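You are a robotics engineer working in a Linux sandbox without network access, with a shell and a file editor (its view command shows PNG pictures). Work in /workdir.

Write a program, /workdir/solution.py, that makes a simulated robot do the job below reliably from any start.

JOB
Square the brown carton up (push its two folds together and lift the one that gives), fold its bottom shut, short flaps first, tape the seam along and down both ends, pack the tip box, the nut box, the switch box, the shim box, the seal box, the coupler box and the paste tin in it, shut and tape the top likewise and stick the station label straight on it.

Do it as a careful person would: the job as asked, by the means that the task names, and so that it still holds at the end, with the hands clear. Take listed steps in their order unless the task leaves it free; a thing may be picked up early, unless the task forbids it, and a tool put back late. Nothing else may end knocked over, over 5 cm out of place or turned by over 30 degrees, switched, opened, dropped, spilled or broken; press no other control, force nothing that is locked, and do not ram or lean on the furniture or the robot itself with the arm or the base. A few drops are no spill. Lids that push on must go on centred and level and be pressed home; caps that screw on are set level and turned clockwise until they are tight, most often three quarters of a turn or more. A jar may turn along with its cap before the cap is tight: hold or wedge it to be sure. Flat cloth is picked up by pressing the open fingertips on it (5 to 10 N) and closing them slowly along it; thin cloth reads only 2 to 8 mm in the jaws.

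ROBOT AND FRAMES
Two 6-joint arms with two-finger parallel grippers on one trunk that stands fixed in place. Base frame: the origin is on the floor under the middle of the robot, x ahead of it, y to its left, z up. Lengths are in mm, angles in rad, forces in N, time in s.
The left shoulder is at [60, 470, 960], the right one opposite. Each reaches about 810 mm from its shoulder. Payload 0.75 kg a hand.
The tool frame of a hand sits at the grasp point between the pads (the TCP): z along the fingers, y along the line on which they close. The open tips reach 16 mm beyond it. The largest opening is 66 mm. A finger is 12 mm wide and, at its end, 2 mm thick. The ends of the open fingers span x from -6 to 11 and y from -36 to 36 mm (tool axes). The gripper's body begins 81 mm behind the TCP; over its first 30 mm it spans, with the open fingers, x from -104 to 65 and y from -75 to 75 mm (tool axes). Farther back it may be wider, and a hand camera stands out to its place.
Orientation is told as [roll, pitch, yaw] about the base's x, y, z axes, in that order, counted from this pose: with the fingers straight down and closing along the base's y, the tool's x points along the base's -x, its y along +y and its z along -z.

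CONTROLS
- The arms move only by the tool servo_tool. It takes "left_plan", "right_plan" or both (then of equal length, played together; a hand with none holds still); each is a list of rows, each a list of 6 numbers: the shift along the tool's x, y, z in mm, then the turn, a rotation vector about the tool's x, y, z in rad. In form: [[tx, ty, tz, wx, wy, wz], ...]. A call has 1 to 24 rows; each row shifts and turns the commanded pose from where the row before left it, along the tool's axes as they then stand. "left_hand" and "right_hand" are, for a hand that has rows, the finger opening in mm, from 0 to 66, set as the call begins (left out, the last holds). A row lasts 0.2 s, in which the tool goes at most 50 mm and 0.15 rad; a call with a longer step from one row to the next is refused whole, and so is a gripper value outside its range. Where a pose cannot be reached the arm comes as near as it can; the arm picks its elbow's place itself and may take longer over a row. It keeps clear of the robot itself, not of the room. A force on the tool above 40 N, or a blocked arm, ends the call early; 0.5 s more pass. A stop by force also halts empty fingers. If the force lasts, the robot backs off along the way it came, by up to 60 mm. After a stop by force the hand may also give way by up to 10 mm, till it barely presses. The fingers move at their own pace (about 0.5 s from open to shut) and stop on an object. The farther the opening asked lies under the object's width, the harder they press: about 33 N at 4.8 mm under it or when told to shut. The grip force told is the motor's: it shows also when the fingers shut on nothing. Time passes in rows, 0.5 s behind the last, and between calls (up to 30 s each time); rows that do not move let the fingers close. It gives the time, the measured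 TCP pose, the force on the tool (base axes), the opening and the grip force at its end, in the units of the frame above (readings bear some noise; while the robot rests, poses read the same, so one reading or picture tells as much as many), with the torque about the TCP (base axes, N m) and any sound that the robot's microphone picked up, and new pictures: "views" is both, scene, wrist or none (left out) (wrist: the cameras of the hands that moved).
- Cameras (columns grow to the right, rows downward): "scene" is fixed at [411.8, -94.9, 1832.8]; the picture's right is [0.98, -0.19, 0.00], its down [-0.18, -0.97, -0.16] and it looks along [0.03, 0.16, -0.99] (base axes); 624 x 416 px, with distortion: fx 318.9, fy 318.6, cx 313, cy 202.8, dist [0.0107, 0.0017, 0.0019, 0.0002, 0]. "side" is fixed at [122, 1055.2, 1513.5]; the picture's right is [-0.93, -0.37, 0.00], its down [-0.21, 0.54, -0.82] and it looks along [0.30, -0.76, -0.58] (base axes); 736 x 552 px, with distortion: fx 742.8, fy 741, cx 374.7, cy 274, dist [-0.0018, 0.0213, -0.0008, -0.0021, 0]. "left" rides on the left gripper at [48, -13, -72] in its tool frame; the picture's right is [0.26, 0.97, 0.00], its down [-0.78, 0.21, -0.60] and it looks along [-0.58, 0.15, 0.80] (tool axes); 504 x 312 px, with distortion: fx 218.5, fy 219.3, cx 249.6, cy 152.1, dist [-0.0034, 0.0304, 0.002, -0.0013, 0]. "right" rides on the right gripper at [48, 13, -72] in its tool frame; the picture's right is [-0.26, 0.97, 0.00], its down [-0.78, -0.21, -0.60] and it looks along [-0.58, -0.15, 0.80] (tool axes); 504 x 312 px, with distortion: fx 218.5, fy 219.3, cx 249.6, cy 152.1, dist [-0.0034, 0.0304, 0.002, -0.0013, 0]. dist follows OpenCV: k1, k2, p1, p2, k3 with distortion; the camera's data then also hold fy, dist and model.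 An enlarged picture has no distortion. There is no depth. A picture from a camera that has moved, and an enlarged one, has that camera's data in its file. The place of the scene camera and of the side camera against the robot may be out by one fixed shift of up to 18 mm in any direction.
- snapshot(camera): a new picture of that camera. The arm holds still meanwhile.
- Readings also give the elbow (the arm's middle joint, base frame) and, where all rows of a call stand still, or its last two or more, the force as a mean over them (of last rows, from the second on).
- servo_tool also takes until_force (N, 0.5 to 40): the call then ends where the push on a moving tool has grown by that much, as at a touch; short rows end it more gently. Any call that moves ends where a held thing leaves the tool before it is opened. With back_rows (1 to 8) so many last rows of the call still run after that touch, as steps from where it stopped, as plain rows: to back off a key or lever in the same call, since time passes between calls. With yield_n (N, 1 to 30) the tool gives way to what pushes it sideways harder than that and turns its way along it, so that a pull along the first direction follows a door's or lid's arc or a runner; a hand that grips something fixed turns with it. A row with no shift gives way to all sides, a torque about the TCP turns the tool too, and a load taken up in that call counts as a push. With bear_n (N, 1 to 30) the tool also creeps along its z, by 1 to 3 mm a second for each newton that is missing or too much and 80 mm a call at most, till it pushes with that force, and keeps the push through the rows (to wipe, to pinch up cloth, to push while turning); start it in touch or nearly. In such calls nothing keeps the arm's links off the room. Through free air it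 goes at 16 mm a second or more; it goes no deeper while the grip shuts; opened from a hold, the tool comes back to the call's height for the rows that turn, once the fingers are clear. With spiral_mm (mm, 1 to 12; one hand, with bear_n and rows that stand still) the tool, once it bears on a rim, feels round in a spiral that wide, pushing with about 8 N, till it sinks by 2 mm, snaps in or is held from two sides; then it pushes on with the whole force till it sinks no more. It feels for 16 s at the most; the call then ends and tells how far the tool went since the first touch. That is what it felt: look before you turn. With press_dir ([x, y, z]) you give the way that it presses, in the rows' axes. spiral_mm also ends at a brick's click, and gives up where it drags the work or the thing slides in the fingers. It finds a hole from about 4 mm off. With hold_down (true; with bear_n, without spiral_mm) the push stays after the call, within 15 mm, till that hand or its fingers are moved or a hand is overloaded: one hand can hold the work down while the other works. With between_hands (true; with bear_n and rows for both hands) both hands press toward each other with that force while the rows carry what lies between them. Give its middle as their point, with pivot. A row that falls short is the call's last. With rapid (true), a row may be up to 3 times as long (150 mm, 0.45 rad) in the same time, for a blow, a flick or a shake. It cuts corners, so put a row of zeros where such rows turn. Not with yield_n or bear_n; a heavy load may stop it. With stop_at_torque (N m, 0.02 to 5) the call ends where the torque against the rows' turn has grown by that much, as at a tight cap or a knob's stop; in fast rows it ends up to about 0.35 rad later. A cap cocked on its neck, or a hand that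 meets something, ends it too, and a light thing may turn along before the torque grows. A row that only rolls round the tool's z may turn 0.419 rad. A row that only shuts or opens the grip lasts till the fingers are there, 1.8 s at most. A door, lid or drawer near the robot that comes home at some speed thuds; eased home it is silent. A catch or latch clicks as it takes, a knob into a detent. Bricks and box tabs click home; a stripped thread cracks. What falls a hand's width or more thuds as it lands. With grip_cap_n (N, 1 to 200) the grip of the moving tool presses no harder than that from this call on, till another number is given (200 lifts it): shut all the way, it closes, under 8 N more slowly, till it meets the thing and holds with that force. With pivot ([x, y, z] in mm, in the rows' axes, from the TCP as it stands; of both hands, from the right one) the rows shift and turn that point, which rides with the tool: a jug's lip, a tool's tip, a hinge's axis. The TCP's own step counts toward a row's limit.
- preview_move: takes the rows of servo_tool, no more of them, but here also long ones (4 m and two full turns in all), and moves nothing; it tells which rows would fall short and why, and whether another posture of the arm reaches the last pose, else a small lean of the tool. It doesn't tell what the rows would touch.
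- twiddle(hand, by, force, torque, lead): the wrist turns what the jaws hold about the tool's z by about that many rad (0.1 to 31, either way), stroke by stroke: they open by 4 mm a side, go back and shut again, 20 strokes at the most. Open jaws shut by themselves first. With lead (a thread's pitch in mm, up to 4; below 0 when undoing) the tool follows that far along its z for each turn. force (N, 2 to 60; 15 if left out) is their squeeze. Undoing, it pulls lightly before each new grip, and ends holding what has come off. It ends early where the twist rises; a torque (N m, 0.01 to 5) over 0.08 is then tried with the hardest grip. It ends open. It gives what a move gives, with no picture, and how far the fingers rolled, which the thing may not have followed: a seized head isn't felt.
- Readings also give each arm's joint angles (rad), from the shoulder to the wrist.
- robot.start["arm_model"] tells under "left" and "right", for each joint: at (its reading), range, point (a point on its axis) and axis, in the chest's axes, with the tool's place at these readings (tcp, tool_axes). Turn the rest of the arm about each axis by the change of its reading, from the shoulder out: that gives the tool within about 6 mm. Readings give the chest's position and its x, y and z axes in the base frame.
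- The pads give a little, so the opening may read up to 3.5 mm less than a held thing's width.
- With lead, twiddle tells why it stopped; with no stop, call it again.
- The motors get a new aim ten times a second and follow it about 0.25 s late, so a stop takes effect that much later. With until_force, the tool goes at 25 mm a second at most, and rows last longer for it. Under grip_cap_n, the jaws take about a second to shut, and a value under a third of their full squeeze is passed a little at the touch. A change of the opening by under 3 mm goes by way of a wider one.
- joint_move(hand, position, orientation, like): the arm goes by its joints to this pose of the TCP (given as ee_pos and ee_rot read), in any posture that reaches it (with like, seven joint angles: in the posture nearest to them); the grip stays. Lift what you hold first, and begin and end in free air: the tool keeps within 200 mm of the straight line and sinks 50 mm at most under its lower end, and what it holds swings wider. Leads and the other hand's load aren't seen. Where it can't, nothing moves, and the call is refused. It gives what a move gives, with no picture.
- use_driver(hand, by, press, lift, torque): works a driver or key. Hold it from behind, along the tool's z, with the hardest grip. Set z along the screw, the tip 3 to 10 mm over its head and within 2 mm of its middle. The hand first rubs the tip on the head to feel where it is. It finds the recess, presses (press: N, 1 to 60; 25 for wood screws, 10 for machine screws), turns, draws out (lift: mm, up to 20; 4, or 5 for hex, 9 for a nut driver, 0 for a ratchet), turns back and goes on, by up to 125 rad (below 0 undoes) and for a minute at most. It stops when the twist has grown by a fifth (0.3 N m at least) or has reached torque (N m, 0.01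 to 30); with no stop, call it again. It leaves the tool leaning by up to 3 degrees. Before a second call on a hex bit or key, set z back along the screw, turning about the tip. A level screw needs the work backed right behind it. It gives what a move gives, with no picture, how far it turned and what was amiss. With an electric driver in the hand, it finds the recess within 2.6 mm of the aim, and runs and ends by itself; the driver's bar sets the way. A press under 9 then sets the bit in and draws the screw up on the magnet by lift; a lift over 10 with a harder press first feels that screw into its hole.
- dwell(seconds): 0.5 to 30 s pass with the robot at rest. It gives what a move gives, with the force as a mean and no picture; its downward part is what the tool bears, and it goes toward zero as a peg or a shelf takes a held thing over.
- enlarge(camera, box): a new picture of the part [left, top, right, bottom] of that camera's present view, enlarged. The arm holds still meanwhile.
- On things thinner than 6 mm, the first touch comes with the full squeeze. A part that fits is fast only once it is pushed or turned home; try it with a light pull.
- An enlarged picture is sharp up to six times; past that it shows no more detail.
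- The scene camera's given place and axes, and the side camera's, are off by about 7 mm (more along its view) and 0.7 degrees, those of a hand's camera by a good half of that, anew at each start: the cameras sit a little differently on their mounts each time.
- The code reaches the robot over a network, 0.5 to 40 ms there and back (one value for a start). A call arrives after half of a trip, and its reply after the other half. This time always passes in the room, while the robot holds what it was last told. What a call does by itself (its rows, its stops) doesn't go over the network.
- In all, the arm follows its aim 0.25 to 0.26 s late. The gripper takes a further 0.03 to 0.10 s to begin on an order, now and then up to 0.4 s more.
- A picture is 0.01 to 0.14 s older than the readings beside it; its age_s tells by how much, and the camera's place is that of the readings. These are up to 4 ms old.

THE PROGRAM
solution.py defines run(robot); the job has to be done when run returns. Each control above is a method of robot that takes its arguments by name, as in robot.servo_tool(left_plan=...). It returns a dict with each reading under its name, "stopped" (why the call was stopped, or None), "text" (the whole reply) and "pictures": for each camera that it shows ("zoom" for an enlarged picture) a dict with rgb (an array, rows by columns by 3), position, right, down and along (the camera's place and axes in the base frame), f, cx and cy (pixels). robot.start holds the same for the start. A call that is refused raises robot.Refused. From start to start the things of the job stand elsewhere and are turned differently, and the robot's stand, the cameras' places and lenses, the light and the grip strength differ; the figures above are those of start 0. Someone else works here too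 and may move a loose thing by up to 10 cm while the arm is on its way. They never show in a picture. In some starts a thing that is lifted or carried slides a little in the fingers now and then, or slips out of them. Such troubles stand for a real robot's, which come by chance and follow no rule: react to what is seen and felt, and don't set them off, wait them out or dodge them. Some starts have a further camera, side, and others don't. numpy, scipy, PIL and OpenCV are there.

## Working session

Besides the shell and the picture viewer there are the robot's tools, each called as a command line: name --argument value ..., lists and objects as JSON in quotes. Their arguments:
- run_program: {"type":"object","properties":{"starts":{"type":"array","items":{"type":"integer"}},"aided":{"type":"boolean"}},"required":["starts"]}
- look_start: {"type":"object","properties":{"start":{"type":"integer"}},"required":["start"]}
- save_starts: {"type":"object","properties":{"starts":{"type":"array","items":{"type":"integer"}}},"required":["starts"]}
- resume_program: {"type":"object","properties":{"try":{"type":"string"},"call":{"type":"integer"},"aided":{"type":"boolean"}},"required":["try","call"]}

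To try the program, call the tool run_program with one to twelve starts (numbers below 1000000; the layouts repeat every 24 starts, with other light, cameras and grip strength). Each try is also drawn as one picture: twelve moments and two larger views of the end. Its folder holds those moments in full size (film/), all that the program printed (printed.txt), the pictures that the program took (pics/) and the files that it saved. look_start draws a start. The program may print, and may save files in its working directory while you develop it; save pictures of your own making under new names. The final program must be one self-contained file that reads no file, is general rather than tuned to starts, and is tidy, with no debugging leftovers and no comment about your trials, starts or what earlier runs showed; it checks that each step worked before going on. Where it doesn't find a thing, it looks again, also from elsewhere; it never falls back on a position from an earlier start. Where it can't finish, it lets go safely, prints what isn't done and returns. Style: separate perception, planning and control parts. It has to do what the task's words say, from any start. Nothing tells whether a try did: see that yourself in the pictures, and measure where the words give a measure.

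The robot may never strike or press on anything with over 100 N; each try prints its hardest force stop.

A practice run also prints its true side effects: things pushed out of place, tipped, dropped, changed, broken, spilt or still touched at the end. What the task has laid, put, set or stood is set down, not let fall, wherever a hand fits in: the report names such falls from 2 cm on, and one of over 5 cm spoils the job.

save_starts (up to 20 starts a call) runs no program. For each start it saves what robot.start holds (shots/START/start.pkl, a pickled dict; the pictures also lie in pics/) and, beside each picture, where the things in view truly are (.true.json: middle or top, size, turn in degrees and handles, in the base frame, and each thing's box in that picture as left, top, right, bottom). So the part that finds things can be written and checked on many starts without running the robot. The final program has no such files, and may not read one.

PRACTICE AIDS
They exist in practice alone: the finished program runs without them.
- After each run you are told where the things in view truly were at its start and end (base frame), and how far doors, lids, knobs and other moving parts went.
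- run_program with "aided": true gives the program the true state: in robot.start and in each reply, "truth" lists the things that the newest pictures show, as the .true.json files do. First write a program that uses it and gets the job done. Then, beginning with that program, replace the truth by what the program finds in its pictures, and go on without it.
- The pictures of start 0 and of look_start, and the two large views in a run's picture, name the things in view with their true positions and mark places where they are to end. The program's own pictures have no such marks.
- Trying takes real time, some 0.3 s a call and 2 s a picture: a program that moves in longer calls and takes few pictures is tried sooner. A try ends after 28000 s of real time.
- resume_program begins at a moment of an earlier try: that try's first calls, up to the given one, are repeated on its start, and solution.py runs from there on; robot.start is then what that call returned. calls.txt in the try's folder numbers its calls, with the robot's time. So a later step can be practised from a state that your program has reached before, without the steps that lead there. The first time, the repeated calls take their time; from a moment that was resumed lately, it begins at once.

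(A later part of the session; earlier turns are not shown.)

View /workdir/tmp/a.png

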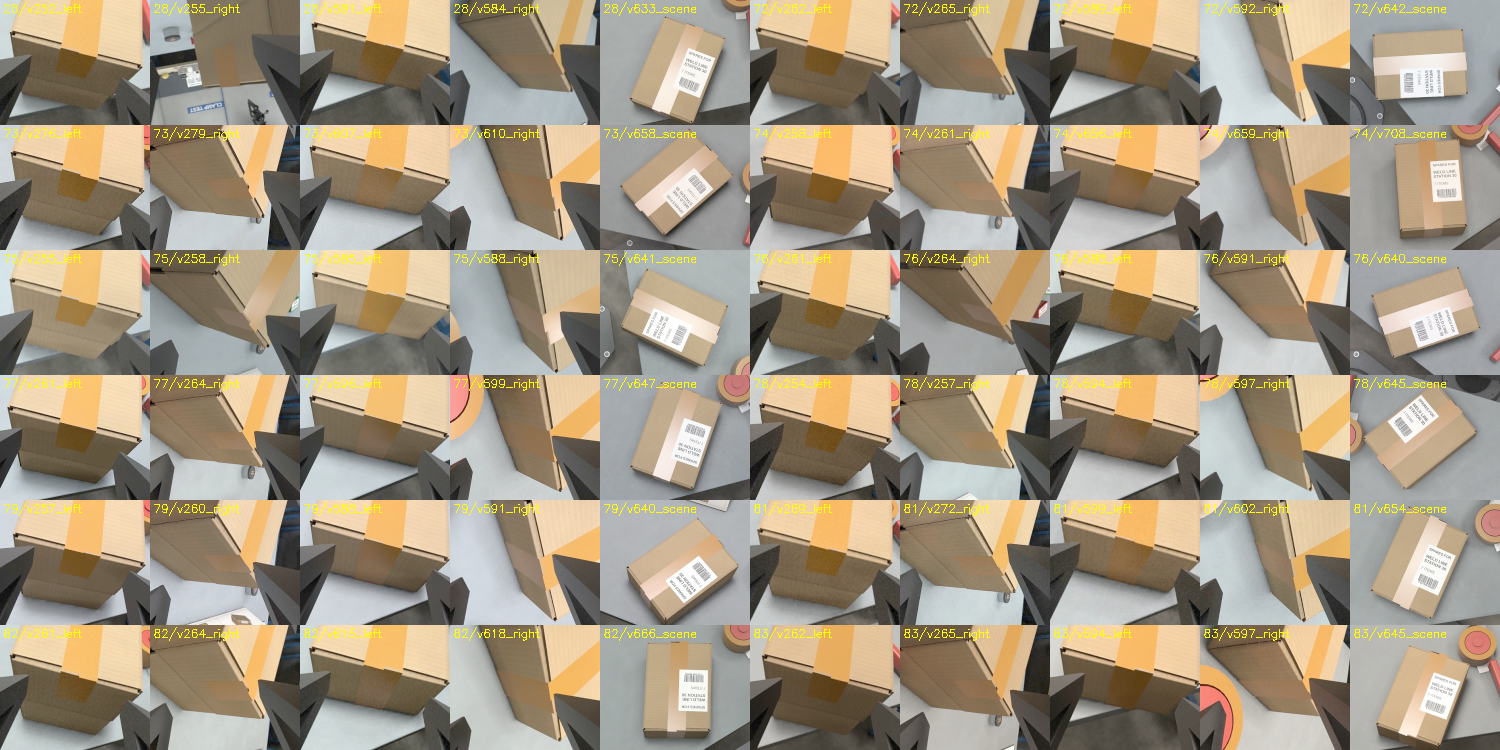

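```bash
cd /workdir && cat src/ctl.py
```

```text
# ---------------------------------------------------------------------------
# Control
# ---------------------------------------------------------------------------

class Failed(Exception):
    """A step cannot be done, or its check says that it did not work."""


class Arm:
    """One arm: its kinematics, its measured errors and the state of its command."""

    UPPER, FORE, HAND, BEND, REACH = 305.94, 300.0, 199.7, 0.1974, 592.0
    LOW = vec(-3.054, -1.815, 0.55, -3.054, -1.832, -3.054)
    HIGH = vec(3.054, 1.221, 3.106, 3.054, 2.199, 3.054)
    SOFTNESS = vec(0.8, 0.155, 0.15, 0.5, 0.5, 0.5)     # degrees for each N m

    def __init__(self, name):
        self.name = name
        self.sign = 1.0 if name == 'right' else -1.0
        self.shoulder = vec(60, -470 * self.sign, 960)
        self.zero = np.zeros(6)     # true joint angles minus their readings
        self.base = np.zeros(3)     # true place of the shoulder minus its given one
        self.held = None            # the thing in its jaws
        self.steady = False         # whether it has to stay where it is, to hold something down
        self.cargo = np.zeros((0, 4))   # spheres round what it holds, in the tool's frame
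        self.push = np.zeros(3)     # the force that the hand is to exert
        self.contact = EZ * TIP     # and where, in the tool's axes
        self.joints = self.goal = self.command = self.reading = None
        self.lead = np.zeros(6)     # how far the command runs ahead of the goal
        self.opening = self.asked = self.force = None

    def read(self, reply):
        name = self.name
        self.joints = np.delete(np.array(reply[name + '_joint angles'], float), 2)
        self.reading = (vec(*reply[name + '_ee_pos']),
                        Rotation.from_euler('xyz', reply[name + '_ee_rot']).as_matrix() @ TOOL_DOWN)
        self.opening = reply[name + '_grip_width']
        self.force = vec(*reply[name + '_wrist_force'])

    def commanded(self, pose):
        """Takes note that the robot has set its command to this pose by itself."""
        self.command, self.goal, self.lead, self.push = pose, self.joints, np.zeros(6), np.zeros(3)

    def chain(self, q):
        """Elbow, wrist, TCP, tool axes and the joints' axes for the given angles."""
        waist = rot_exp(EZ * self.sign * q[0])
        elbow = self.shoulder + waist @ vec(np.sin(q[1] + self.BEND), 0, np.cos(q[1] + self.BEND)) * self.UPPER
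        fore = waist @ rot_exp(EY * (q[1] + q[2])) @ rot_exp(EZ * self.sign * q[3])
        wrist = elbow + fore[:, 2] * self.FORE
        axes = fore @ rot_exp(EY * q[4]) @ rot_exp(EZ * self.sign * q[5])
        hinges = np.array([EZ * self.sign, waist[:, 1], waist[:, 1], fore[:, 2] * self.sign, fore[:, 1],
                           axes[:, 2] * self.sign])
        return elbow, wrist, wrist + axes[:, 2] * self.HAND, axes, hinges

    def pose_at(self, joints):
        """Where the tool truly is at these readings."""
        place, axes = self.chain(joints + self.zero)[2:4]
        return place + self.base, axes

    @property
    def pose(self):
        return self.pose_at(self.joints)

    @property
    def target(self):
        return self.pose_at(self.goal)

    @property
    def tip(self):
        place, axes = self.pose
        return place + axes[:, 2] * TIP

    @property
    def give(self):
        """How far the point of contact is held off its target."""
        pose, target = self.pose, self.target
        return pose[0] - target[0] + (pose[1] - target[1]) @ self.contact

    @property
    def side_force(self):
        """How hard the hand presses sideways, told by how far the soft waist joint is held back."""
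        place, axes = self.pose
        lever = np.hypot(*(place + axes @ self.contact - self.shoulder)[:2]) / 1000
        return abs(np.degrees(self.goal + self.lead - self.joints)[0]) / self.SOFTNESS[0] / lever

    @property
    def load(self):
        return self.held.MASS if self.held else 0.0

    @property
    def busy(self):
        return bool(self.held or self.steady)

    @property
    def lost(self):
        """Whether the jaws have shut although they ought to hold something solid."""
        return self.load > 0 and self.opening < 12

    def take(self, thing):
        """Takes note of what the hand holds, or of None."""
        if self.held:
            self.held.arm = None
        self.held, self.contact, self.cargo = thing, EZ * TIP, np.zeros((0, 4))
        if thing:
            thing.arm, self.cargo, (self.contact, axes) = self, thing.spheres(), inverse(thing.grip)
            self.cargo[:, :3] = self.contact + self.cargo[:, :3] @ axes.T

    def within_reach(self, pose):
        """The pose, leaning a little about the point of contact where the wrist would be out of reach."""
        spot, wrist = pose[0] + pose[1] @ self.contact, pose[0] - pose[1][:, 2] * self.HAND
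        reach = wrist - self.shoulder - self.base
        if np.linalg.norm(reach) < self.REACH:
            return pose
        axis = np.cross(unit(reach), wrist - spot) + 1e-6
        lean = min((np.linalg.norm(reach) - self.REACH) / np.linalg.norm(axis), 0.2)
        return tip_at(spot, rot_exp(unit(axis) * lean) @ pose[1], self.contact)

    def postures(self, pose):
        """The joint readings, for both ways of the wrist, that bring the tool truly to this pose."""
        pose = self.within_reach(pose)
        reach = pose[0] - self.base - pose[1][:, 2] * self.HAND - self.shoulder
        cosine = (reach @ reach - self.UPPER ** 2 - self.FORE ** 2) / (2 * self.UPPER * self.FORE)
        if abs(cosine) > 1:
            return []
        waist, bend = np.arctan2(reach[1], reach[0]), np.arccos(cosine)
        lean = (np.arctan2(np.hypot(reach[0], reach[1]), reach[2])
                - np.arctan2(self.FORE * np.sin(bend), self.UPPER + self.FORE * cosine))
        m = (rot_exp(EZ * waist) @ rot_exp(EY * (lean + bend))).T @ pose[1]
        pitch, s = np.arccos(np.clip(m[2, 2], -1, 1)), self.sign
        return [vec(s * waist, lean - self.BEND, bend + self.BEND, s * np.arctan2(k * m[1, 2], k * m[0, 2]),
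                    k * pitch, s * np.arctan2(k * m[2, 1], -k * m[2, 0])) - self.zero for k in (1, -1)]

    def nearest(self, pose, joints):
        options = [joints + wrap(q - joints, 2 * np.pi) for q in self.postures(pose)]
        return min(options, key=lambda q: np.abs(q - joints).sum(), default=None)

    def slack(self, joints):
        """The least room (rad) that the joints have to their limits, and the wrist to the axis of the waist."""
        ahead = np.sin(joints[..., 1] + self.BEND) + np.sin(joints[..., 1] + joints[..., 2])
        return min((joints - self.LOW).min(), (self.HIGH - joints).min(), ahead.min() - 0.25)

    def trace(self, joints, poses, step=25.0):
        """The joints along straight lines through the poses, or None where the arm cannot follow."""
        track, here = [joints], self.pose_at(joints)
        for pose in poses:
            distance, angle = gap(here, pose)
            count = int(max(distance, angle * 200) / step) + 1
            for i in range(1, count + 1):
                joints = self.nearest(blend(here, pose, i / count), joints)
                if joints is None or self.slack(joints) < 0.02:
                    return None
                track.append(joints)
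            here = pose
        return np.array(track)

    def lead_range(self, joints):
        """The lead that carries each joint backward and forward against its friction and its sag."""
        elbow, wrist, place, axes, hinges = self.chain(joints)
        masses = ((0.8, (self.shoulder + elbow) / 2, 1), (0.75, (elbow + wrist) / 2, 2),
                  (0.8, wrist + axes @ vec(-15, 0, 70), 5), (self.load, place + axes[:, 2] * 40, 5))
        pivots = np.array([self.shoulder, self.shoulder, elbow, wrist, wrist, wrist])
        torques = [np.cross(centre - pivots, hinges)[:, 2] * mass * 0.00981 * (np.arange(6) <= last)
                   for mass, centre, last in masses]
        torque = sum(torques) - (np.cross(place + axes @ self.contact - pivots, self.push) * hinges).sum(1) / 1000
        sag = torque * self.SOFTNESS
        friction = 0.15 + np.abs(torque) * vec(0, 0.095, 0.09, 0, 0, 0)
        return np.radians(-sag - friction), np.radians(-sag + friction)

    def row_to(self, joints, push):
        """The servo row that takes the arm on to these joint angles, exerting that force."""
        self.push = push
        self.lead = np.clip(self.lead + 15 * (joints - self.goal), *self.lead_range(joints))
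        self.goal = joints
        before, self.command = self.command, self.chain(joints + self.lead)[2:4]
        distance, angle = gap(before, self.command)
        self.command = blend(before, self.command, 1 / max(1, distance / 49.5, angle / 0.148))
        shift, axes = compose(inverse(before), self.command)
        return [float(v) for v in (*shift, *rot_log(axes))]


class Rig:
    """Both arms: smooth moves along true poses, with the joints' friction made up for."""

    def __init__(self, robot):
        self.robot = robot
        self.arms = {name: Arm(name) for name in HANDS}
        self.left, self.right = self.arms.values()
        self.rips = 0       # how often tape has been heard to rip off its roll since it last snapped
        self.note(robot.start)
        for arm in self.arms.values():
            arm.commanded(arm.reading)

    def note(self, reply):
        for arm in self.arms.values():
            arm.read(reply)
        *before, after = str(reply.get('heard')).split('snap')
        self.rips = after.count('rip') + (0 if before else self.rips)
        return reply

    def check(self, reply):
        """Raises Failed where a move ended early; the robot then holds the arms where they are."""
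        if reply['stopped'] or 'out of reach' in reply['text']:
            for arm in self.arms.values():
                arm.commanded(arm.reading)
            raise Failed(f"a move ended early ({reply['stopped'] or 'out of reach'})")
        for arm in self.arms.values():
            if arm.lost:
                raise Failed(f'the {arm.name} hand has lost what it held')

    def play(self, tracks, **options):
        """Takes the arms together along their tracks, which have joint angles and a force for each row."""
        count = max(map(len, tracks.values()))
        for part in np.array_split(range(count), -(-count // 24)):
            plans = {arm.name + '_plan': [arm.row_to(*track[row]) for row in part] for arm, track in tracks.items()}
            self.check(self.note(self.robot.servo_tool(**plans, **options)))

    def swing(self, arm, joints):
        """Takes an arm to a posture by the robot's own joint move, unless that is refused or the load is heavy."""
        pose = arm.chain(joints)[2:4]
        if arm.load < 0.3:
            with contextlib.suppress(self.robot.Refused):
                reply = self.note(self.robot.joint_move(hand=arm.name, position=pose[0].tolist(),
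                                                        orientation=euler(pose[1] @ TOOL_DOWN),
                                                        like=np.insert(joints, 2, 0).tolist()))
                arm.commanded(pose)
                return self.check(reply)
        return self.glide(arm, joints)

    def glide(self, arm, joints):
        """Takes an arm to a posture by servo rows that turn all its joints evenly."""
        start = arm.goal
        eighths = self.lengths([arm.pose_at(q) for q in np.linspace(start, joints, 9)])
        length = max(8 * eighths.max(), 200 * np.abs(joints - start).max())
        self.play({arm: [(start + (joints - start) * done / length, arm.push) for done in self.pace(length, 28)]})
        if np.abs(arm.joints - joints).max() > 0.3:
            arm.commanded(arm.command)
            raise Failed(f'the {arm.name} arm has taken another posture')

    def move(self, left=None, right=None, speed=170.0, wait=0, push=None, **options):
        """Moves the hands together, along straight lines, through a pose or a list of poses each.

        push names the force that a hand is to exert from the end of the first leg on.
        """
        paths = {arm: [arm.target] + (poses if isinstance(poses, list) else [poses])
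                 for arm, poses in ((self.left, left), (self.right, right)) if poses is not None}
        more = {arm: (push or {}).get(arm.name, arm.push) - arm.push for arm in paths}
        legs = np.max([self.lengths(path) for path in paths.values()], 0)
        legs[0] = max(legs[0], *(2 * np.linalg.norm(force) for force in more.values()))
        marks = np.interp(self.pace(legs.sum(), speed * 0.2), np.cumsum([0, *legs]), np.arange(len(legs) + 1))
        tracks = {arm: [] for arm in paths}
        for arm, path in paths.items():
            joints = arm.goal
            for mark in [*marks, *[len(legs)] * wait]:
                leg = min(int(mark), len(legs) - 1)
                joints = arm.nearest(blend(path[leg], path[leg + 1], mark - leg), joints)
                if joints is None:
                    raise Failed(f'the {arm.name} hand cannot reach {path[leg + 1][0].round()}')
                tracks[arm].append((joints, arm.push + more[arm] * min(mark, 1)))
        self.play(tracks, **options)

    @staticmethod
    def lengths(poses):
        """The length of each leg of a way; a turn counts as a distance."""
        return np.array([max(distance, angle * 280, 1e-3) for distance, angle in map(gap, poses, poses[1:])])

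    @staticmethod
    def pace(length, step):
        """Distances along a way, one for each row, that start and end gently."""
        for count in itertools.count(1):
            index = np.arange(count)
            steps = np.minimum(step, np.minimum(8.0 * 2.0 ** np.minimum(index, 4), 2.5 ** np.minimum(count - index, 5)))
            if steps.sum() >= length:
                return np.cumsum(steps) * length / steps.sum()

    def go(self, arm, poses, opening=None, push=None, **options):
        if push is not None:
            options['push'] = {arm.name: push}
        if opening is not None:
            options[arm.name + '_hand'] = arm.asked = float(opening)
        self.move(**{arm.name: poses}, **options)

    def bear(self, arm, newtons):
        """Presses a hand down until it reads at least that force."""
        for _ in range(5):
            if arm.force[2] < newtons:
                more = min(newtons + 2 - arm.force[2], 12)
                self.go(arm, shifted(arm.target, -EZ), push=arm.push - EZ * more, wait=2)

    def lower(self, arm, way, heights):
        """Goes down a way, height by height, until the hand or its load rests. Gives the height at which it does."""
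        free = arm.give[2]
        for height in heights:
            self.go(arm, way(height), speed=35)
            if arm.give[2] > free + 3:
                break
        return height + arm.give[2] - free

    def pause(self, seconds):
        self.note(self.robot.dwell(seconds=seconds))

    def grip(self, arm, opening, **options):
        self.go(arm, arm.target, opening, wait=2, **options)
```

```bash
cd /workdir && cat src/plan.py
```

```text
# ---------------------------------------------------------------------------
# Planning
# ---------------------------------------------------------------------------

# The table top, the robot's platform and the feet of its arms.
FURNITURE = [(vec(*centre), np.eye(3), vec(*half)) for centre, half in (
    ((700, 0, TABLE - 100), (480, 900, 100)), ((0, 0, 803), (180, 620, 30)),
    ((60, 470, 900), (70, 70, 90)), ((60, -470, 900), (70, 70, 90)))]

# Stages of taping: the roller's place along and above the seam, and the gun's tilt.
WALL, SEAM = Carton.END + Gun.ROLLER, Gun.ROLLER - 1
GUN_READY = -160, -44, 7
UP_TAIL = [(-WALL, up, tilt) for up, tilt in ((-45, 6), (-34, 7), (-24, 8), (-17, 9), (-12, 10), (-8, 12))]
FIRST_HALF = [(-111, SEAM, 12), (-109, SEAM, 12), (-60, SEAM, 8), (10, SEAM, 0)]
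SECOND_HALF = [(65, SEAM, 12), (114, SEAM, 12)]
DOWN_HEAD = [(WALL, up, tilt) for up, tilt in ((-8, 52), (-20, 54), (-32, 55), (-46, 55), (-52, 55), (-58, 55))]

BENCH = vec(395, -60, 150)      # the carton's place and yaw at which both arms get at its flaps best

Plan = namedtuple('Plan', 'score way track')


class Planner:
    """Chooses ways for the arms that keep them clear of the things, of each other and of their limits."""

    def __init__(self, arms):
        self.arms = list(arms)
        self.things = []
        self.random = np.random.default_rng(0)

    def obstacles(self, without=(), extra=()):
        things = [thing for thing in self.things if not thing.arm and thing not in without]
        return Blocks([*FURNITURE, *extra, *(block for thing in things for block in thing.blocks())])

    def beside(self, thing, extra=()):
        """What else stands on the table."""
        return Blocks([*extra, *(block for other in self.things if other is not thing for block in other.blocks())])

    def partner(self, arm):
        """The spheres of the other arm."""
        other, = (a for a in self.arms if a is not arm)
        return arm_spheres(other, other.joints)

    @staticmethod
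    def clearance(arm, joints, blocks, partner=None, opening=None, touching=False):
        """The least distance of an arm from the blocks, the other arm and itself.

        With touching, the fingertips and what they hold may meet the blocks.
        """
        centres, radii = arm_spheres(arm, joints, opening)
        loose = slice((len(arm.cargo) + FINGERTIPS) * touching, -4)
        distances = [blocks.distance(centres[loose]) - radii[loose],
                     cdist(centres[:-13], centres[-10:]) - radii[:-13, None] - radii[-10:] + 12]
        if partner is not None:
            distances.append(cdist(centres, partner[0]) - radii[:, None] - partner[1] - 8)
        return min(d.min() for d in distances)

    def rate(self, arm, joints, poses, scenes, partner=None, opening=None, touching=True):
        """How good a way is, from 0 (just possible) to 1, and its track of joint angles."""
        track = arm.trace(joints, poses)
        if track is None:
            return -np.inf, None
        margins = [arm.slack(track) / 0.25, (0.62 - np.abs(np.diff(track, axis=0)).max()) / 0.3,
                   np.abs(track[:, 4]).min() / 0.25]
        places, room = np.array([arm.pose_at(q)[0] for q in track]), 1
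        for pose, blocks in zip(poses, scenes if isinstance(scenes, list) else itertools.repeat(scenes)):
            joints = arm.nearest(pose, track[np.linalg.norm(places - pose[0], axis=1).argmin()])
            lean = gap(pose, arm.pose_at(joints))[1]
            room = min(room, self.clearance(arm, joints, blocks, partner, opening, touching) / 10,
                       -2 * lean if lean > 0.02 else 1)
        margins = np.minimum([*margins, room], 1)
        return 0.7 * margins.min() + 0.3 * margins.mean() * (margins.min() > 0), track

    def choose(self, arm, grasp, stages, options, scenes, like=None, **how):
        """The best plan for going through the poses grasp(*stage, **option).

        options lists each parameter's values, the preferred ones first. The arm may
        begin in either posture, unless like gives joint angles to keep near to.
        """
        best = Plan(-np.inf, None, None)
        for ranks in sorted(itertools.product(*(range(len(values)) for values in options.values())), key=sum):
            cost = 0.04 * sum(ranks)
            if best.score > 0.96 - cost:
                break
            way = functools.partial(grasp, **{key: options[key][rank] for key, rank in zip(options, ranks)})
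            if any(max(map(arm.slack, arm.postures(way(*stages[end]))), default=-1) < 0.02 for end in (0, -1)):
                continue
            poses = [way(*stage) for stage in stages]
            postures = arm.postures(poses[0])
            for joints in postures if like is None else [min(postures, key=lambda q: np.abs(q - like).sum())]:
                score, track = self.rate(arm, joints, poses, scenes, **how)
                score -= cost + 0.004 * np.abs(joints - arm.joints).sum()
                best = max(best, Plan(score, way, track), key=lambda plan: plan.score)
        return best

    def bench(self, carton, gun, arm, edge):
        """The place and yaw to which the carton can slide so that the tape gun has the easiest run along it."""
        def strain(place):
            return max(taping_reach(carton.moved(*place), gun, arm), 535) + np.linalg.norm((place - BENCH) / (5, 5, 2))

        hand = compose(gun.pose, (vec(-275, 34.5, 0), np.eye(3))) + (vec(35, 80, 30),)
        others = self.beside(carton, [hand])
        xs = max(375, edge + 110) + np.arange(0, 61, 15)
        for place in sorted(itertools.product(xs, range(-130, -39, 10), range(135, 156, 5)), key=strain):
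            if all(others.distance(carton.footprint(pose)).min() > 14 * share
                   for pose, share in carriage(carton, *place, 0)[:1:-1]):
                return place
        raise Failed('there is no room for taping')

    def free_place(self, thing, slides, ease):
        """A copy of a thing after the least of the slides (x, y, yaw) that leaves it clear and easy to work on."""
        others = self.beside(thing)
        for slide in sorted(slides, key=lambda slide: np.linalg.norm(np.multiply(slide, (1, 1, 5)))):
            way = [thing.moved(*thing.state[:3] + np.multiply(slide, share)) for share in (0, 0.5, 1)]
            first, middle, last = (others.distance(stop.footprint()).min() for stop in way)
            if last > 8 and middle > min(first, 0) and ease(way[-1]) > 0.45:
                return way[-1]
        raise Failed(f'there is no room round the {thing.name}')

    def retreat(self, arm):
        """A pose by which a hand comes away from what it is near to, or None if it is in free air or has no way."""
        blocks, partner = self.obstacles(), self.partner(arm)
        room, back = self.clearance(arm, arm.joints, blocks, partner), -arm.target[1][:, 2]
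        for way in (back, unit(back + EZ), EZ) if room < 25 else ():
            pose = shifted(arm.target, way * 60)
            track = arm.trace(arm.goal, [pose])
            if track is not None and all(self.clearance(arm, q, blocks, partner) > min(room - 3, 5) for q in track):
                return pose
        return None

    def route(self, arm, goal, opening=None):
        """Joint angles by which an arm can swing to the goal through free air, or None."""
        blocks, partner, start = self.obstacles(), self.partner(arm), arm.joints
        ends = [(q, self.clearance(arm, q, blocks, partner, opening)) for q in (start, goal)]

        def free(a, b):
            for joints in np.linspace(a, b, 3 + int(self.sweep(a, b) / 20))[1:]:
                need = min(30, *(room - 3 + 0.15 * self.sweep(q, joints) for q, room in ends))
                if arm.slack(joints) < -0.1 or self.clearance(arm, joints, blocks, partner, opening) < need:
                    return False
            return True

        lifts = sorted(itertools.product((0, 0.15, 0.3, 0.5, 0.8), repeat=2),
                       key=lambda lift: sum(lift) + np.count_nonzero(lift))
        detours = [[q - vec(0, k, 0, 0, 0, 0) for q, k in zip((start, goal), lift) if k] for lift in lifts]
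        noise = self.random.normal(size=(150, 2, 6)) * vec(0.25, 0.3, 0.3, 0.3, 0.4, 0.3)
        detours += [list(np.array([start, goal]) + n - vec(0, 0.4, 0, 0, 0, 0)) for n in noise]
        for detour in detours:
            stops = [start, *detour, goal]
            if all(arm.slack(q) > 0 for q in detour) and all(map(free, stops, stops[1:])):
                return [q for a, b in zip(stops, stops[1:]) for q in self.split(arm, a, b)]
        return None

    @staticmethod
    def sweep(a, b):
        """About how far the hand's parts go between two postures."""
        return np.linalg.norm((b - a) * vec(550, 550, 450, 200, 220, 120))

    def split(self, arm, a, b):
        """Cuts a swing into pieces that keep near enough to a straight line for the robot to take them as they are."""
        first, middle, last = (arm.pose_at(q)[0] for q in (a, (a + b) / 2, b))
        if np.linalg.norm(middle - (first + last) / 2) < 150 and middle[2] > min(first[2], last[2]) - 30:
            return [b]
        return self.split(arm, a, (a + b) / 2) + self.split(arm, (a + b) / 2, b)


def swept(arm, track, opening=None):
    """The spheres of an arm all along a track."""
    return tuple(map(np.concatenate, zip(*(arm_spheres(arm, joints, opening) for joints in track[::2]))))


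def raised(arm, height):
    """The arm's target lifted to that height, and drawn in as far as its reach needs."""
    place, axes = arm.target
    wrist = vec(*place[:2], height) - axes[:, 2] * arm.HAND - arm.shoulder
    share = min(1, np.sqrt(560 ** 2 - wrist[2] ** 2) / np.hypot(*wrist[:2]))
    return vec(*(place[:2] + wrist[:2] * (share - 1)), height), axes


def drawn_back(pose, distance):
    return shifted(pose, -pose[1][:, 2] * distance)


def taping_reach(carton, gun, arm):
    """How far the wrist has to go from the shoulder to tape a carton that stands so."""
    wrists = [drawn_back(roll_gun(carton, gun, *stage), arm.HAND)[0] for stage in UP_TAIL + DOWN_HEAD]
    return np.linalg.norm(wrists - arm.shoulder, axis=1).max()


def viewpoints(arm, place):
    """Postures, as unlike as can be, from which an arm's camera sees a place."""
    for toward, down, roll, wrist in ((0, 30, 135, 0), (120, 30, 135, 0), (90, 30, -135, 0), (60, 30, 135, 1),
                                      (90, 30, 90, 1), (60, 50, 0, 1), (120, 30, 135, 1), (0, 50, 0, 1)):
        hand = aim(toward * arm.sign, down, roll * arm.sign)
        postures = arm.postures(tip_at(place, hand, (-70, -12 * arm.sign, 250)))
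        if postures and arm.slack(postures[wrist]) > 0:
            yield postures[wrist]


def carriage(carton, x, y, yaw, roll):
    """The carton's poses on its way to a new place, each with the share of the way that is done."""
    start, (old_yaw, old_roll), way = carton.pose, carton.state[[2, carton.ROLL]], []
    for share in np.linspace(0, 1, 7):
        axes = turn(EZ, old_yaw + (yaw - old_yaw) * share) @ turn(EX, old_roll + roll * share)
        place = vec(*(start[0][:2] * (1 - share) + vec(x, y) * share), carton.rest_height(axes))
        way.append(((place + EZ * (20 if roll else 3), axes), share))
    return [(start, 0), *way, ((place, axes), 1)]


# The ways in which a hand meets a thing. Each gives a tool pose; the planner chooses the keyword parameters.

def press_top(thing, up, *, side, lean):
    """Fingertips on the middle of a thing's top."""
    x, y, z = thing.pose[0]
    return tip_at((x, y, 2 * z - TABLE + up), aim(thing.state[2] + side, 90 - lean))


def stop_fold(carton, inward, up, lean, *, along):
    """Shut fingers standing on the table at the lying carton's left fold."""
    place, axes = carton.pose
    fold = (carton.LENGTH + carton.WIDTH * cosd(carton.state[carton.SKEW])) / 2
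    spot = vec(*place[:2], TABLE + up) + axes @ vec(fold + 11 - inward, 0, along)
    return tip_at(spot, aim(carton.state[2], 90 + lean))


def fork_fold(carton, skew, inward, up=0.0, *, along):
    """Open jaws with the lower tip at the lying carton's right fold, as that rises to the given angle."""
    place, axes = carton.pose
    hinge = (carton.WIDTH * cosd(carton.state[carton.SKEW]) - carton.LENGTH) / 2
    skew = max(skew, carton.state[carton.SKEW] - 2)
    spot = vec(hinge + inward - carton.WIDTH * cosd(skew), carton.THICK + up + carton.WIDTH * sind(skew), along)
    hand = aim(carton.state[2], np.interp(skew, (0, 15, 45, 95, 135), (75, 72, 60, 60, 45)), 90)
    return tip_at(vec(*place[:2], TABLE) + axes @ spot, hand, (0, -31, TIP))


def hold_wall(side, pose, share, off=0.0, up=0.0, *, spin, first, last):
    """Open fingertips, both on a short wall. The hand's slant goes from first to last on the way."""
    out, slant = EX * (2 - side), first + (last - first) * share
    hand = np.column_stack([np.cross(out, EZ), EZ, -out]) @ turn(EZ, spin) @ turn(EY, slant)
    spot = out * (Carton.LENGTH / 2 + Carton.THICK + off + 5.5 * sind(abs(slant)))
    return shifted(compose(pose, tip_at(spot, hand)), EZ * up)


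def touch_wall(side, pose, share, off=0.0, up=0.0, *, spin, out, first, last):
    """Shut fingertips on a short wall.

    On the way, the wrist's outward lean runs through out, and its lean to the near side goes from first to last.
    """
    hand = leaning(spin, np.interp(share, (0.6, 1), out) * (2 - side), first + (last - first) * share)
    spot = vec((2 - side) * (Carton.LENGTH / 2 + Carton.THICK + 1 + off + 5.5 * abs(hand[0, 0])), 0, 10)
    return shifted(compose(pose, tip_at(spot, hand)), EZ * up)


def on_flap(carton, side, angle, along, reach, off, hand):
    """Shut fingertips on the outside of a flap, so far from its hinge."""
    place, axes = carton.hinge(side, angle)
    along *= np.sign(axes[:2, 0].sum())
    spot = place + axes @ vec(along, 2.5 + 5.5 * abs(hand[:, 0] @ axes[:, 1]) + off, reach)
    return compose(carton.pose, tip_at(spot, hand))


def push_short(carton, side, angle, off=0.0, *, spin, out, near):
    """Fingertips that follow a short flap down. They near its hinge, so that the hand stays clear of the long flaps."""
    out = np.interp(angle, (0, 90, 135), (out + 30, out + 12, out))
    reach = np.interp(angle, (50, 110), (62, 27))
    return on_flap(carton, side, angle, 0, reach, off, leaning(spin, out * (2 - side), near))


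def pinch_far(carton, angle, back=0.0, *, pitch):
    """Jaws on the head end of the far flap."""
    place, axes = carton.hinge(FAR, angle)
    return compose(carton.pose, tip_at(place + axes @ vec(-92 - back, 0, 60), turn(-EX, angle) @ aim(180, pitch)))


def wedge_shorts(carton, up, *, pitch):
    """Open fingers in the gap between the short flaps, which their backs hold down."""
    spot = vec(0, -12 + max(0, up - 30) / 2, Carton.HINGE[HEAD] + up)
    return compose(carton.pose, tip_at(spot, aim(-90, pitch)))


def push_near(carton, angle, off=0.0, *, toward):
    """Fingertips that follow the near flap down."""
    return on_flap(carton, NEAR, angle, -10, 66, off, aim(toward, 25 + angle / 6))


def straddle(carton, angle, off=0.0, *, pitch):
    """Open fingertips that bring the far flap down and end on both sides of the seam."""
    return shifted(on_flap(carton, FAR, angle, 65, 60, off, aim(180, pitch)), carton.pose[1][:, 1] * 27)


def hold_far(carton, up, *, toward, pitch):
    """Open fingertips on the shut far flap, clear of the tape's way."""
    return compose(carton.pose, tip_at((10, -62, Carton.TOP + 5.5 * cosd(pitch) + up), aim(toward, pitch)))


def roll_gun(carton, gun, along, up, tilt, twist=0.0):
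    """The gun nose down over the seam, its roller so far along it and above it, its handle tilted ahead.

    It is canted a little, so that pressing seats its tail in the palm. The hand is tilted
    further by the twist that the handle takes in the jaws when the roller is pressed sideways.
    """
    axes = turn(EY, tilt) @ np.column_stack([-EZ, -EX, EY]) @ turn(EY, 1)
    grip = tip_at(gun.hold[:3], turn(EZ, twist) @ gun.grip[1])
    return compose(compose(carton.pose, (vec(along, 0, Carton.TOP + up), axes)), grip)


def pick_gun(gun, up, *, askew, ahead=0):
    """Jaws on the gun's handle, at its place on the table or a little ahead of it."""
    spot = gun.hold[:3] + vec(ahead + max(0, up - 35) / 2, 0, up)
    return compose(gun.home, tip_at(spot, aim(askew, max(gun.hold[3], gun.HOLD[3]), 180)))


def carry_gun(gun, carton, share, *, height, swerve):
    """The gun between its place and the carton. The jaws stay level, and its weight keeps its tail in the palm."""
    first, last = (drawn_back(pose, Arm.HAND)[0] for pose in (compose(gun.home, gun.grip),
                                                             roll_gun(carton, gun, *GUN_READY)))
    wrist = last + (first + (90, -swerve, 0) - last) * (1 - share ** vec(1, 2, 1))
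    wrist[2] = np.interp(share, (0.7, 1), (height, last[2]))
    yaw, pitch = np.interp(share, (0, 0.8), (-20, carton.state[2] - 270)), np.interp(share, (0.6, 1), (55, 90))
    axes = turn(EZ, yaw) @ turn(EY, pitch) @ turn(EZ, GUN_READY[2] * share ** 2)
    return tip_at(wrist, axes @ gun.grip[1], -EZ * Arm.HAND)


def pick_good(good, up, back=0.0, *, spin):
    """Jaws across a good on the table."""
    return compose((good.home[0] + EZ * up, turn(EZ, good.state[2] + spin)), drawn_back(good.grip, back))


def stow_good(carton, good, up, out=0.0):
    """A held good with its lowest edge so far above the carton's floor, and the hand's body between the long flaps."""
    along, _, tilt = good.slot
    axes = turn(EX, tilt)
    body = axes @ drawn_back(good.grip, 88)[0]
    spot = vec(along, np.sign(tilt) * (out - 2) - body[1], np.abs(axes[2]) @ good.size / 2 - Carton.FLOOR + up)
    return compose(compose(carton.pose, (spot, axes)), good.grip)


def pinch_label(label, ahead, up, *, askew, roll, pitch=35):
    """Jaws, one above the other, on the label's end, which they bend up."""
    spot = Label.PINCH + vec(ahead, 0, up)
    return compose(label.home, tip_at(spot, turn(EY, pitch) @ aim(askew, 0, roll)))


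def lay_label(carton, ahead, up, *, side, spin, **grip):
    """The same, over the label's place on the carton."""
    label = Label()
    label.lie_on(carton, side, spin)
    return pinch_label(label, ahead, up, **grip)


def dab_label(label, along, up, *, spin, lean):
    """Open fingertips across the stuck label."""
    return compose(label.home, tip_at((along, 0, up), leaning(spin, lean, 0)))
```

```bash
cd /workdir && cat src/job.py | head -420
```

```text
# ---------------------------------------------------------------------------
# The job
# ---------------------------------------------------------------------------

PARKED = vec(-0.3, -0.5, 2.0, 0, 1.2, 0)
HANGING = vec(0.4, 0, 1.7, 0, 1.4, -2.4)     # the right arm, about, with the tape gun hanging from it
NO_PUSH = np.zeros(3)
ASKEW = (0, -5, 5, -9, 9)
SHARES = np.linspace(0, 1, 9)
ALONG_FOLD = dict(along=(0, -18, 18, -36, 36))


class Job:
    """The steps of the job, and what they know of the things."""

    def __init__(self, robot):
        self.rig = Rig(robot)
        self.left, self.right = self.rig.left, self.rig.right
        self.eyes = Eyes(self.rig)
        self.planner = Planner(self.rig.arms.values())
        self.carton, self.gun, self.feeder, self.label = Carton(), Gun(), Feeder(), Label()
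        self.goods = packing_list()
        self.edge = None        # the table's near edge
        self.gun_place = None   # where the gun was taken from, until it is back
        self.laying = None      # the plan for laying the label, once that has left the feeder
        self.hidden = None      # a thing that the hands hide in the present step
        self.touched = None     # the thing that the hands have gone to work on in the present step

    def steps(self):
        def closing(end):
            return [(f'folding the short {end} flaps', self.fold_short_flaps),
                    ('turning the carton to the tape gun', self.present),
                    (f'folding the long {end} flaps', self.fold_long_flaps),
                    ('fetching the tape gun', self.fetch_gun),
                    (f'taping the {end}', self.tape),
                    ('putting the tape gun back', self.return_gun)]

        return [('finding the things', self.survey),
                ('squaring the carton up', self.square),
                ('standing it on its top', self.stand),
                *closing('bottom'),
                ('sliding the carton back', self.slide_back),
                ('turning it over', self.turn_over),
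                *((f'packing the {good.name}', functools.partial(self.pack, good)) for good in self.goods),
                *closing('top'),
                ('sticking the label on', self.stick_label),
                ('pressing the label down', self.press_label),
                ('having the label straight', self.check_label)]

    # Mishaps

    def attempt(self, name, step, tries=8):
        """Does a step, and again after a mishap. Each step goes on from the state that it finds."""
        self.hidden = self.touched = None
        for count in range(tries):
            try:
                if count:
                    self.recover()
                return step()
            except (Failed, self.rig.robot.Refused) as failure:
                print(f'While {name}: {failure}')
        raise Failed(name)

    def recover(self):
        """Takes note of what has slipped, brings the hands into free air and finds the things in work again."""
        for arm in self.rig.arms.values():
            if arm.lost:
                self.touched = arm.held
                arm.held.state[:2] = (arm.held.state[:2] + arm.held.pose[0][:2]) / 2
                arm.take(None)
            if not arm.steady:
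                self.withdraw(arm)
        if self.touched and not self.touched.arm:
            self.touched.upset, self.touched = True, None
        self.carton.let_go()
        if self.edge and not self.look() and not self.left.steady:
            self.find(self.carton)
        for thing in self.planner.things[1:]:
            if thing.upset:
                self.find(thing)

    def withdraw(self, arm):
        self.rig.go(arm, arm.target, push=NO_PUSH)
        if arm.opening < 12 and not arm.held:
            self.rig.grip(arm, 14)
        for _ in range(3):
            pose = self.planner.retreat(arm)
            if pose:
                self.rig.go(arm, pose, speed=80)

    def give_up(self):
        """Sets down what the hands hold and takes them out of the way, as far as that can be done."""
        self.left.steady = False
        for action in (self.recover, self.return_gun, self.return_good, lambda: self.park(self.left, self.right)):
            with contextlib.suppress(Failed, self.rig.robot.Refused):
                action()

    # Moving about and looking

    def travel(self, arm, joints, opening=None):
        if opening not in (None, arm.asked):
            self.rig.grip(arm, opening)
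        route = self.planner.route(arm, joints)
        if not route:
            raise Failed(f'the {arm.name} arm has no free way')
        for stop in route:
            self.rig.swing(arm, stop)

    def park(self, *arms):
        for arm in arms:
            if np.abs(arm.joints - PARKED).max() > 0.1:
                self.travel(arm, PARKED)

    def plan(self, arm, grasp, stages, options, scenes=None, **how):
        plan = self.planner.choose(arm, grasp, stages, options, scenes or self.planner.obstacles(), **how)
        if plan.score < -0.6:
            raise Failed(f'the {arm.name} hand has no room to work')
        return plan

    def approach(self, arm, opening, grasp, stages, options, scenes=None, **how):
        """Plans a grasp, takes the arm to its first stage and gives the chosen way."""
        plan = self.plan(arm, grasp, stages, options, scenes, opening=opening, **how)
        self.travel(arm, plan.track[0], opening)
        return plan.way

    def around(self, carton=None, pose=None):
        """The obstacles with the carton in another state or pose, or without it."""
        return self.planner.obstacles([self.carton], carton.blocks(pose) if carton else ())

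    def locate(self, thing, cameras, span=110):
        others = [good for good in self.goods if good is not thing and good in self.planner.things]
        return self.eyes.locate(thing, cameras, span, others if thing in self.goods else ())

    def look(self, *hands):
        """Measures the carton without moving the arms. Tells whether it was seen."""
        return self.locate(self.carton, ('scene', *hands))

    def find(self, thing, span=110):
        """Finds a thing with the scene camera or, with the arms out of the way, from several sides."""
        if not thing.upset and self.locate(thing, ['scene'], span):
            return
        self.park(*(arm for arm in (self.left, self.right) if not arm.busy))
        if self.locate(thing, ['scene'], span + 120):
            return
        arm = self.left if thing.state[1] > 0 else self.right
        for joints in viewpoints(arm, thing.middle + EZ * 50):
            if not arm.busy and self.planner.route(arm, joints):
                self.travel(arm, joints)
                if self.locate(thing, [arm.name], span + 60):
                    return
        raise Failed(f'the {thing.name} is not to be seen')

    def confirm(self, thing, *views):
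        """Measures a thing again just before the hands touch it. Raises Failed if they have to begin anew."""
        before = thing.pose
        if not any(self.locate(thing, view) for view in views or [['scene']]) and self.hidden is not thing:
            self.hidden = thing
            self.find(thing)
            raise Failed(f'the {thing.name} was out of sight')
        distance, angle = gap(before, thing.pose)
        if distance > 15 or angle > 0.15:
            raise Failed(f'the {thing.name} has been moved')
        self.touched = thing

    def drag(self, arm, opening, thing, goal):
        """Slides a thing over the table to where its copy goal is, with the fingertips on its top."""
        press = self.approach(arm, opening, press_top, [(thing, 50), (thing, 0), (goal, 0), (goal, 50)],
                              dict(side=(0, -45, 90, -90, 180), lean=(10, 20, 30)))
        self.confirm(thing, ['scene'], [arm.name])
        self.rig.go(arm, press(thing, 0), speed=60)
        self.rig.go(arm, [press(thing, -2), press(goal, -2)], push=-6 * EZ, speed=60)
        self.rig.go(arm, [press(goal, 0), press(goal, 90)], push=NO_PUSH)
        thing.state[:] = goal.state
        self.find(thing)

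    # The steps

    def survey(self):
        self.rig.move(raised(self.left, 1100), raised(self.right, 1100))
        self.park(self.left, self.right)
        overview = self.eyes.picture('scene', vec(450, 0, TABLE), 560)
        overview.camera.grey = table_grey([overview])
        things = [self.carton, self.gun, self.feeder, *self.goods]
        self.planner.things = []
        for thing in things:
            self.find(thing, 130 if thing is self.carton else 220)
            self.planner.things.append(thing)
        board = Board()
        if self.eyes.locate(board, span=160):
            self.planner.things.append(board)
        pictures = [self.eyes.picture('scene', self.carton.middle, self.carton.VIEW)]
        believed = overview.camera.pose()
        for arm in (self.left, self.right):
            for joints in viewpoints(arm, self.carton.middle):
                self.travel(arm, joints)
                pictures.append(self.eyes.picture(arm.name))
            self.park(arm)
        self.confirm(self.carton)
        if not self.eyes.calibrate(self.carton, pictures):
            raise Failed('the cameras do not agree on the carton')
        correction = compose(overview.camera.pose(), inverse(believed))
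        for thing in self.planner.things[1:]:
            thing.state[:2] = compose(correction, thing.pose)[0][:2]
        for thing in things[1:]:
            self.find(thing)
        self.edge = table_edge(overview)

    def fold_plans(self, carton):
        """The plans of both hands for opening the flat carton."""
        return (self.planner.choose(self.left, functools.partial(stop_fold, carton),
                                    [(0, 80, 25), (0, 1, 25), (30, 1, 30)], ALONG_FOLD, self.around(), opening=0),
                self.planner.choose(self.right, functools.partial(fork_fold, carton),
                                    [(0, -10, 110), (0, -10, -3), (15, 0), *((a, -25) for a in range(45, 136, 30))],
                                    ALONG_FOLD, self.around(), opening=62))

    def square(self):
        """Pushes the folds together, lifts the right one and bends the carton well past square, so that it stays."""
        rig, left, right, carton = self.rig, self.left, self.right, self.carton

        def ease(carton):
            return min(plan.score for plan in self.fold_plans(carton))

        if carton.state[carton.SKEW] > 75:
            return
        for _ in range(2):
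            if ease(carton) < 0.2:
                slides = itertools.product(range(-25, 76, 25), range(-24, 25, 12), (0, -6, 6))
                self.drag(right, 66, carton, self.planner.free_place(carton, slides, ease))
        plans = self.fold_plans(carton)
        if ease(carton) < -0.6:
            raise Failed('there is no room round the carton')
        self.travel(left, plans[0].track[0], 0)
        self.travel(right, plans[1].track[0], 62)
        stop, fork = (plan.way for plan in plans)
        self.confirm(carton)
        rig.move([stop(0, 80, 25), stop(0, 20, 25)], [fork(0, -10, 110), fork(0, -10, 60)])
        rig.move(stop(0, 1, 25), fork(0, -10, -7), speed=60)
        up = 1.5 + right.give[2]
        rig.go(right, fork(0, -10, up), speed=40)
        rig.go(right, fork(0, 2, up), speed=40)
        line = unit((stop(0, 0, 25)[0] - fork(0, 0)[0]) * (1, 1, 0))
        rig.move(left.target, right.target, speed=40, push=dict(left=-18 * line, right=18 * line))
        if (right.give - left.give) @ line > 30:
            raise Failed('the fingers have slipped off a fold')
        rig.go(right, fork(10, 3), speed=50)
        rig.move([left.target] * 2, [fork(20, 3), fork(30, 3)], speed=60, push=dict(left=-9 * line, right=9 * line))
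        rise = ((40, 0, 25), (50, 8, 25), (60, 16, 26), (70, 24, 28), (82, 30, 30))     # angle, slide, lean
        rig.move([stop(slide, 3, lean) for _, slide, lean in rise], [fork(a, 3 - slide) for a, slide, _ in rise],
                 speed=60, push=dict(left=-5 * line, right=5 * line - 2 * EZ))
        rig.go(right, right.target, push=3.5 * line - 15 * EZ)
        rig.move([stop(15, 18, 30), stop(-10, 70, 30)], [fork(88, -27), fork(97, -27)], speed=80,
                 push=dict(left=NO_PUSH, right=3 * line - 12 * EZ))
        rig.go(left, stop(-110, 160, 25))
        rig.go(right, [fork(a, -27) for a in range(107, 136, 7)], push=line - 5 * EZ, speed=70)
        rig.pause(10)
        rig.go(right, [fork(a, -27) for a in range(135, 89, -9)], push=-5 * EZ, speed=70)
        rig.go(right, [right.target, drawn_back(right.target, 80)], push=NO_PUSH, speed=60)
        carton.state[:2] += line[:2] * (85 * cosd(carton.state[carton.SKEW]) - 43)
        carton.state[carton.SKEW] = 90
        if not self.look('left') or carton.state[carton.SKEW] < 70:
            raise Failed('the carton did not stay open')

    def carry(self, x, y, yaw, roll=0, force=5.0):
        """Takes the carton between both hands to another place: sliding it, or rolling it about its length."""
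        rig, carton = self.rig, self.carton
        if roll:
            grasp, opening, leans = hold_wall, 56, (0, 15, -15, 30, -30, 42, -42)
            options = dict(spin=(90, -90, 135, -135, 45, -45), first=leans, last=leans)
        else:
            grasp, opening, leans = touch_wall, 0, (0, 20, -20, 40, -40, 55, 70)
            options = dict(spin=(0, 180), out=((45, 45), (60, 60), (35, 35), (60, 35)), first=leans, last=leans)
        stages = carriage(carton, x, y, yaw, roll)
        stages = [(*stages[0], 25, 20), *stages, (*stages[-1], 25, 20)]
        scenes = [self.around(carton, stage[0]) for stage in stages]
        holds = [self.approach(arm, opening, functools.partial(grasp, side), stages, options, scenes)
                 for arm, side in ((self.left, HEAD), (self.right, TAIL))]
        self.confirm(carton)
        stages = carriage(carton, x, y, yaw, roll)

        def move(*stages, squeeze=0.0, **how):
            ways = [[hold(*stage) for stage in stages] for hold in holds]
            inward = unit(ways[1][len(stages) // 2][0] - ways[0][len(stages) // 2][0]) * squeeze
            rig.move(*ways, push=dict(left=inward, right=-inward), **how)

        move((*stages[0], 14))
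        move(stages[0], speed=50)
        move(stages[0], squeeze=force)
        try:
            for first in (1, 5):
                move(*stages[first:first + 4], squeeze=force, speed=130)
        finally:
            (place, axes), done = min(stages, key=lambda stage: np.dot(gap(holds[1](*stage), rig.right.pose), (1, 99)))
            carton.state[carton.SKEW] = 90
            carton.rest_at(*place[:2], azimuth(axes[:, 0]), round((carton.state[carton.ROLL] + roll * done) / 90) * 90)
        move(stages[-1], speed=50)
        move((*stages[-1], 12), (*stages[-1], 25, 20), speed=80)
        self.find(carton)

    def present(self):
        carton, packed = self.carton, self.carton.lower.any()
        for reach in (575, 585, 595):
            self.carry(*self.planner.bench(carton, self.gun, self.right, self.edge), force=16 if packed else 5)
            if taping_reach(carton, self.gun, self.right) < reach:
                return
        raise Failed('the carton stands too far off')

    def stand(self):
        if self.carton.state[Carton.ROLL]:
            self.carry(max(400, self.edge + 100), 35, 92, 90)

    def slide_back(self):
        self.carry(max(375, self.edge + 100), 20, 92)

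    def turn_over(self):
        if self.carton.flaps.any():
            self.carry(max(400, self.edge + 88), 65, 92, 180 - self.carton.state[Carton.ROLL])

    def fold_short_flaps(self):
        """Folds both short flaps at once, so that the carton stays put, and past level, so that they stay down."""
        rig, carton = self.rig, self.carton
        angles = np.linspace(0, 135, 8)
        stages = [(0, 20), *zip(angles)]
        scenes = [self.around(carton.folded(carton.flaps[FAR], a, carton.flaps[NEAR], a)) for a, *_ in stages]
        options = dict(spin=(0, 180), out=(32, 28), near=(0, 10))
        right = self.plan(self.right, functools.partial(push_short, carton, TAIL), stages, options, scenes, opening=0)
        left = self.plan(self.left, functools.partial(push_short, carton, HEAD), stages, options, scenes, opening=0,
                         partner=swept(self.right, right.track, 0))
        self.travel(self.left, left.track[0], 0)
        self.travel(self.right, right.track[0], 0)
        self.confirm(carton)

        def move(*stages, **how):
            rig.move(*([plan.way(*stage) for stage in stages] for plan in (left, right)), **how)

        move((0, 20), *zip(angles[:4]), speed=90)
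        carton.flaps[[HEAD, TAIL]] = 78
        move(*zip(angles[4:]), speed=60, push=dict(left=-6 * EZ, right=-6 * EZ))
        rig.pause(8)
        move(*zip(angles[:2:-1]), (angles[2], 10), push=dict(left=NO_PUSH, right=NO_PUSH))
        if not self.look(*HANDS):
            self.find(carton)
        if carton.flaps[[HEAD, TAIL]].min() < 62:
            raise Failed('the short flaps do not stay down')

    def fold_long_flaps(self):
        """Holds the short flaps down until the far flap is over them, and ends with the left hand on the seam."""
        rig, left, right, carton = self.rig, self.left, self.right, self.carton

        def scenes(*pairs):
            return [self.around(carton.folded(far, 90, near, 90)) for far, near in pairs]

        far, near = carton.flaps[[FAR, NEAR]]
        pinch = self.approach(left, 30, functools.partial(pinch_far, carton), [(far, 55), (far,), (42,), (70,)],
                              dict(pitch=(15, 25, 5)), self.around())
        wedge = max(far, near) < 15 and self.approach(right, 66, functools.partial(wedge_shorts, carton),
                                                      [(120,), (-5,)], dict(pitch=(72, 80)), self.around())
        self.confirm(carton, ['scene', *HANDS], ['scene'])
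        across, far = carton.pose[1][:, 1], carton.flaps[FAR]
        rig.move([pinch(far, 45), pinch(far)], [wedge(100), wedge(30)] if wedge else None, speed=90)
        if wedge:
            rig.go(right, wedge(-5), speed=40)
        rig.grip(left, 0)
        if left.opening < 1.5:
            raise Failed('the jaws have missed the far flap')
        carton.flaps[FAR] = max(far, 12)
        rig.go(left, [pinch(a) for a in np.linspace(far, 42, 4)[1:]], speed=80, push=1.5 * across - EZ)
        if wedge:
            rig.go(right, [wedge(20), wedge(120)], 40)
        rig.go(left, [pinch(55), pinch(70)], speed=80, push=-3 * EZ)
        carton.flaps[:] = 70, 88, near, 88
        fold = self.approach(right, 0, functools.partial(push_near, carton), [(0, 25), (45,), (90,)],
                             dict(toward=(-70, -55, -85)), scenes((70, 0), (70, 45), (70, 90)))
        rig.go(right, fold(0))
        rig.move([left.target] * 3, [fold(a) for a in (15, 30, 45)], speed=70,
                 push=dict(left=2 * across - 3 * EZ, right=-1.5 * across))
        rig.move([left.target] * 3, [fold(a) for a in (60, 75, 90)], speed=70, push=dict(left=-3 * EZ, right=-8 * EZ))
        rig.go(left, [pinch(55), pinch(40)], push=NO_PUSH)
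        rig.grip(left, 30)
        rig.go(left, pinch(40, 45))
        hold = self.plan(left, functools.partial(straddle, carton), [(40, 20), (90,)], dict(pitch=(38, 48)),
                         scenes((40, 90), (90, 90)), opening=52, like=left.joints).way
        rig.go(left, [shifted(hold(40, 25), carton.pose[1][:, 0] * 70), hold(40, 15)], 52)
        carton.flaps[:] = 40, 90, 90, 90
        self.look()
        carton.flaps[FAR] = 88
        rig.go(left, [hold(a) for a in (50, 70, 90)], speed=70, push=-5 * EZ)
        rig.bear(left, 20)
        rig.go(right, [fold(90, 10), drawn_back(fold(90, 40), 80)], push=NO_PUSH)
        if abs(left.pose[0][2] - hold(90)[0][2]) > 9:
            raise Failed('the flaps are not shut')
        carton.flaps[:] = 90
        self.look()
        left.steady = True

    def lift_gun(self):
        rig, right, gun = self.rig, self.right, self.gun
        gun.hold[:] = gun.HOLD
        pick = self.approach(right, 50, functools.partial(pick_gun, gun), [(70,), (35,), (0,)], dict(askew=ASKEW),
                             like=HANGING)
        self.confirm(gun, ['scene'], ['right'])
        rig.go(right, [pick(35), pick(0)], speed=80)
        rig.grip(right, 0)
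        if not 17 < right.opening < 28:
            raise Failed('the jaws have missed the handle')
        self.gun_place = self.gun_place or copy.deepcopy(gun)
        right.take(gun)
        rig.go(right, [pick(35), pick(70)], speed=80)

    def swing_gun(self, goal):
        """Takes the held gun along the way between its place (0) and the carton (1)."""
        plan = self.plan(self.right, functools.partial(carry_gun, self.gun, self.carton), list(zip(SHARES)),
                         dict(height=(1240, 1215, 1265), swerve=(0, 50, 100)), like=HANGING, touching=False)
        here = min(SHARES, key=lambda share: gap(plan.way(share), self.right.target)[1])
        if here == 0 < goal:
            self.travel(self.right, plan.track[0])
        if here != goal:
            self.rig.go(self.right, [plan.way(share) for share in np.linspace(here, goal, len(SHARES))], speed=120)

    def fetch_gun(self):
        if not self.gun.arm:
```

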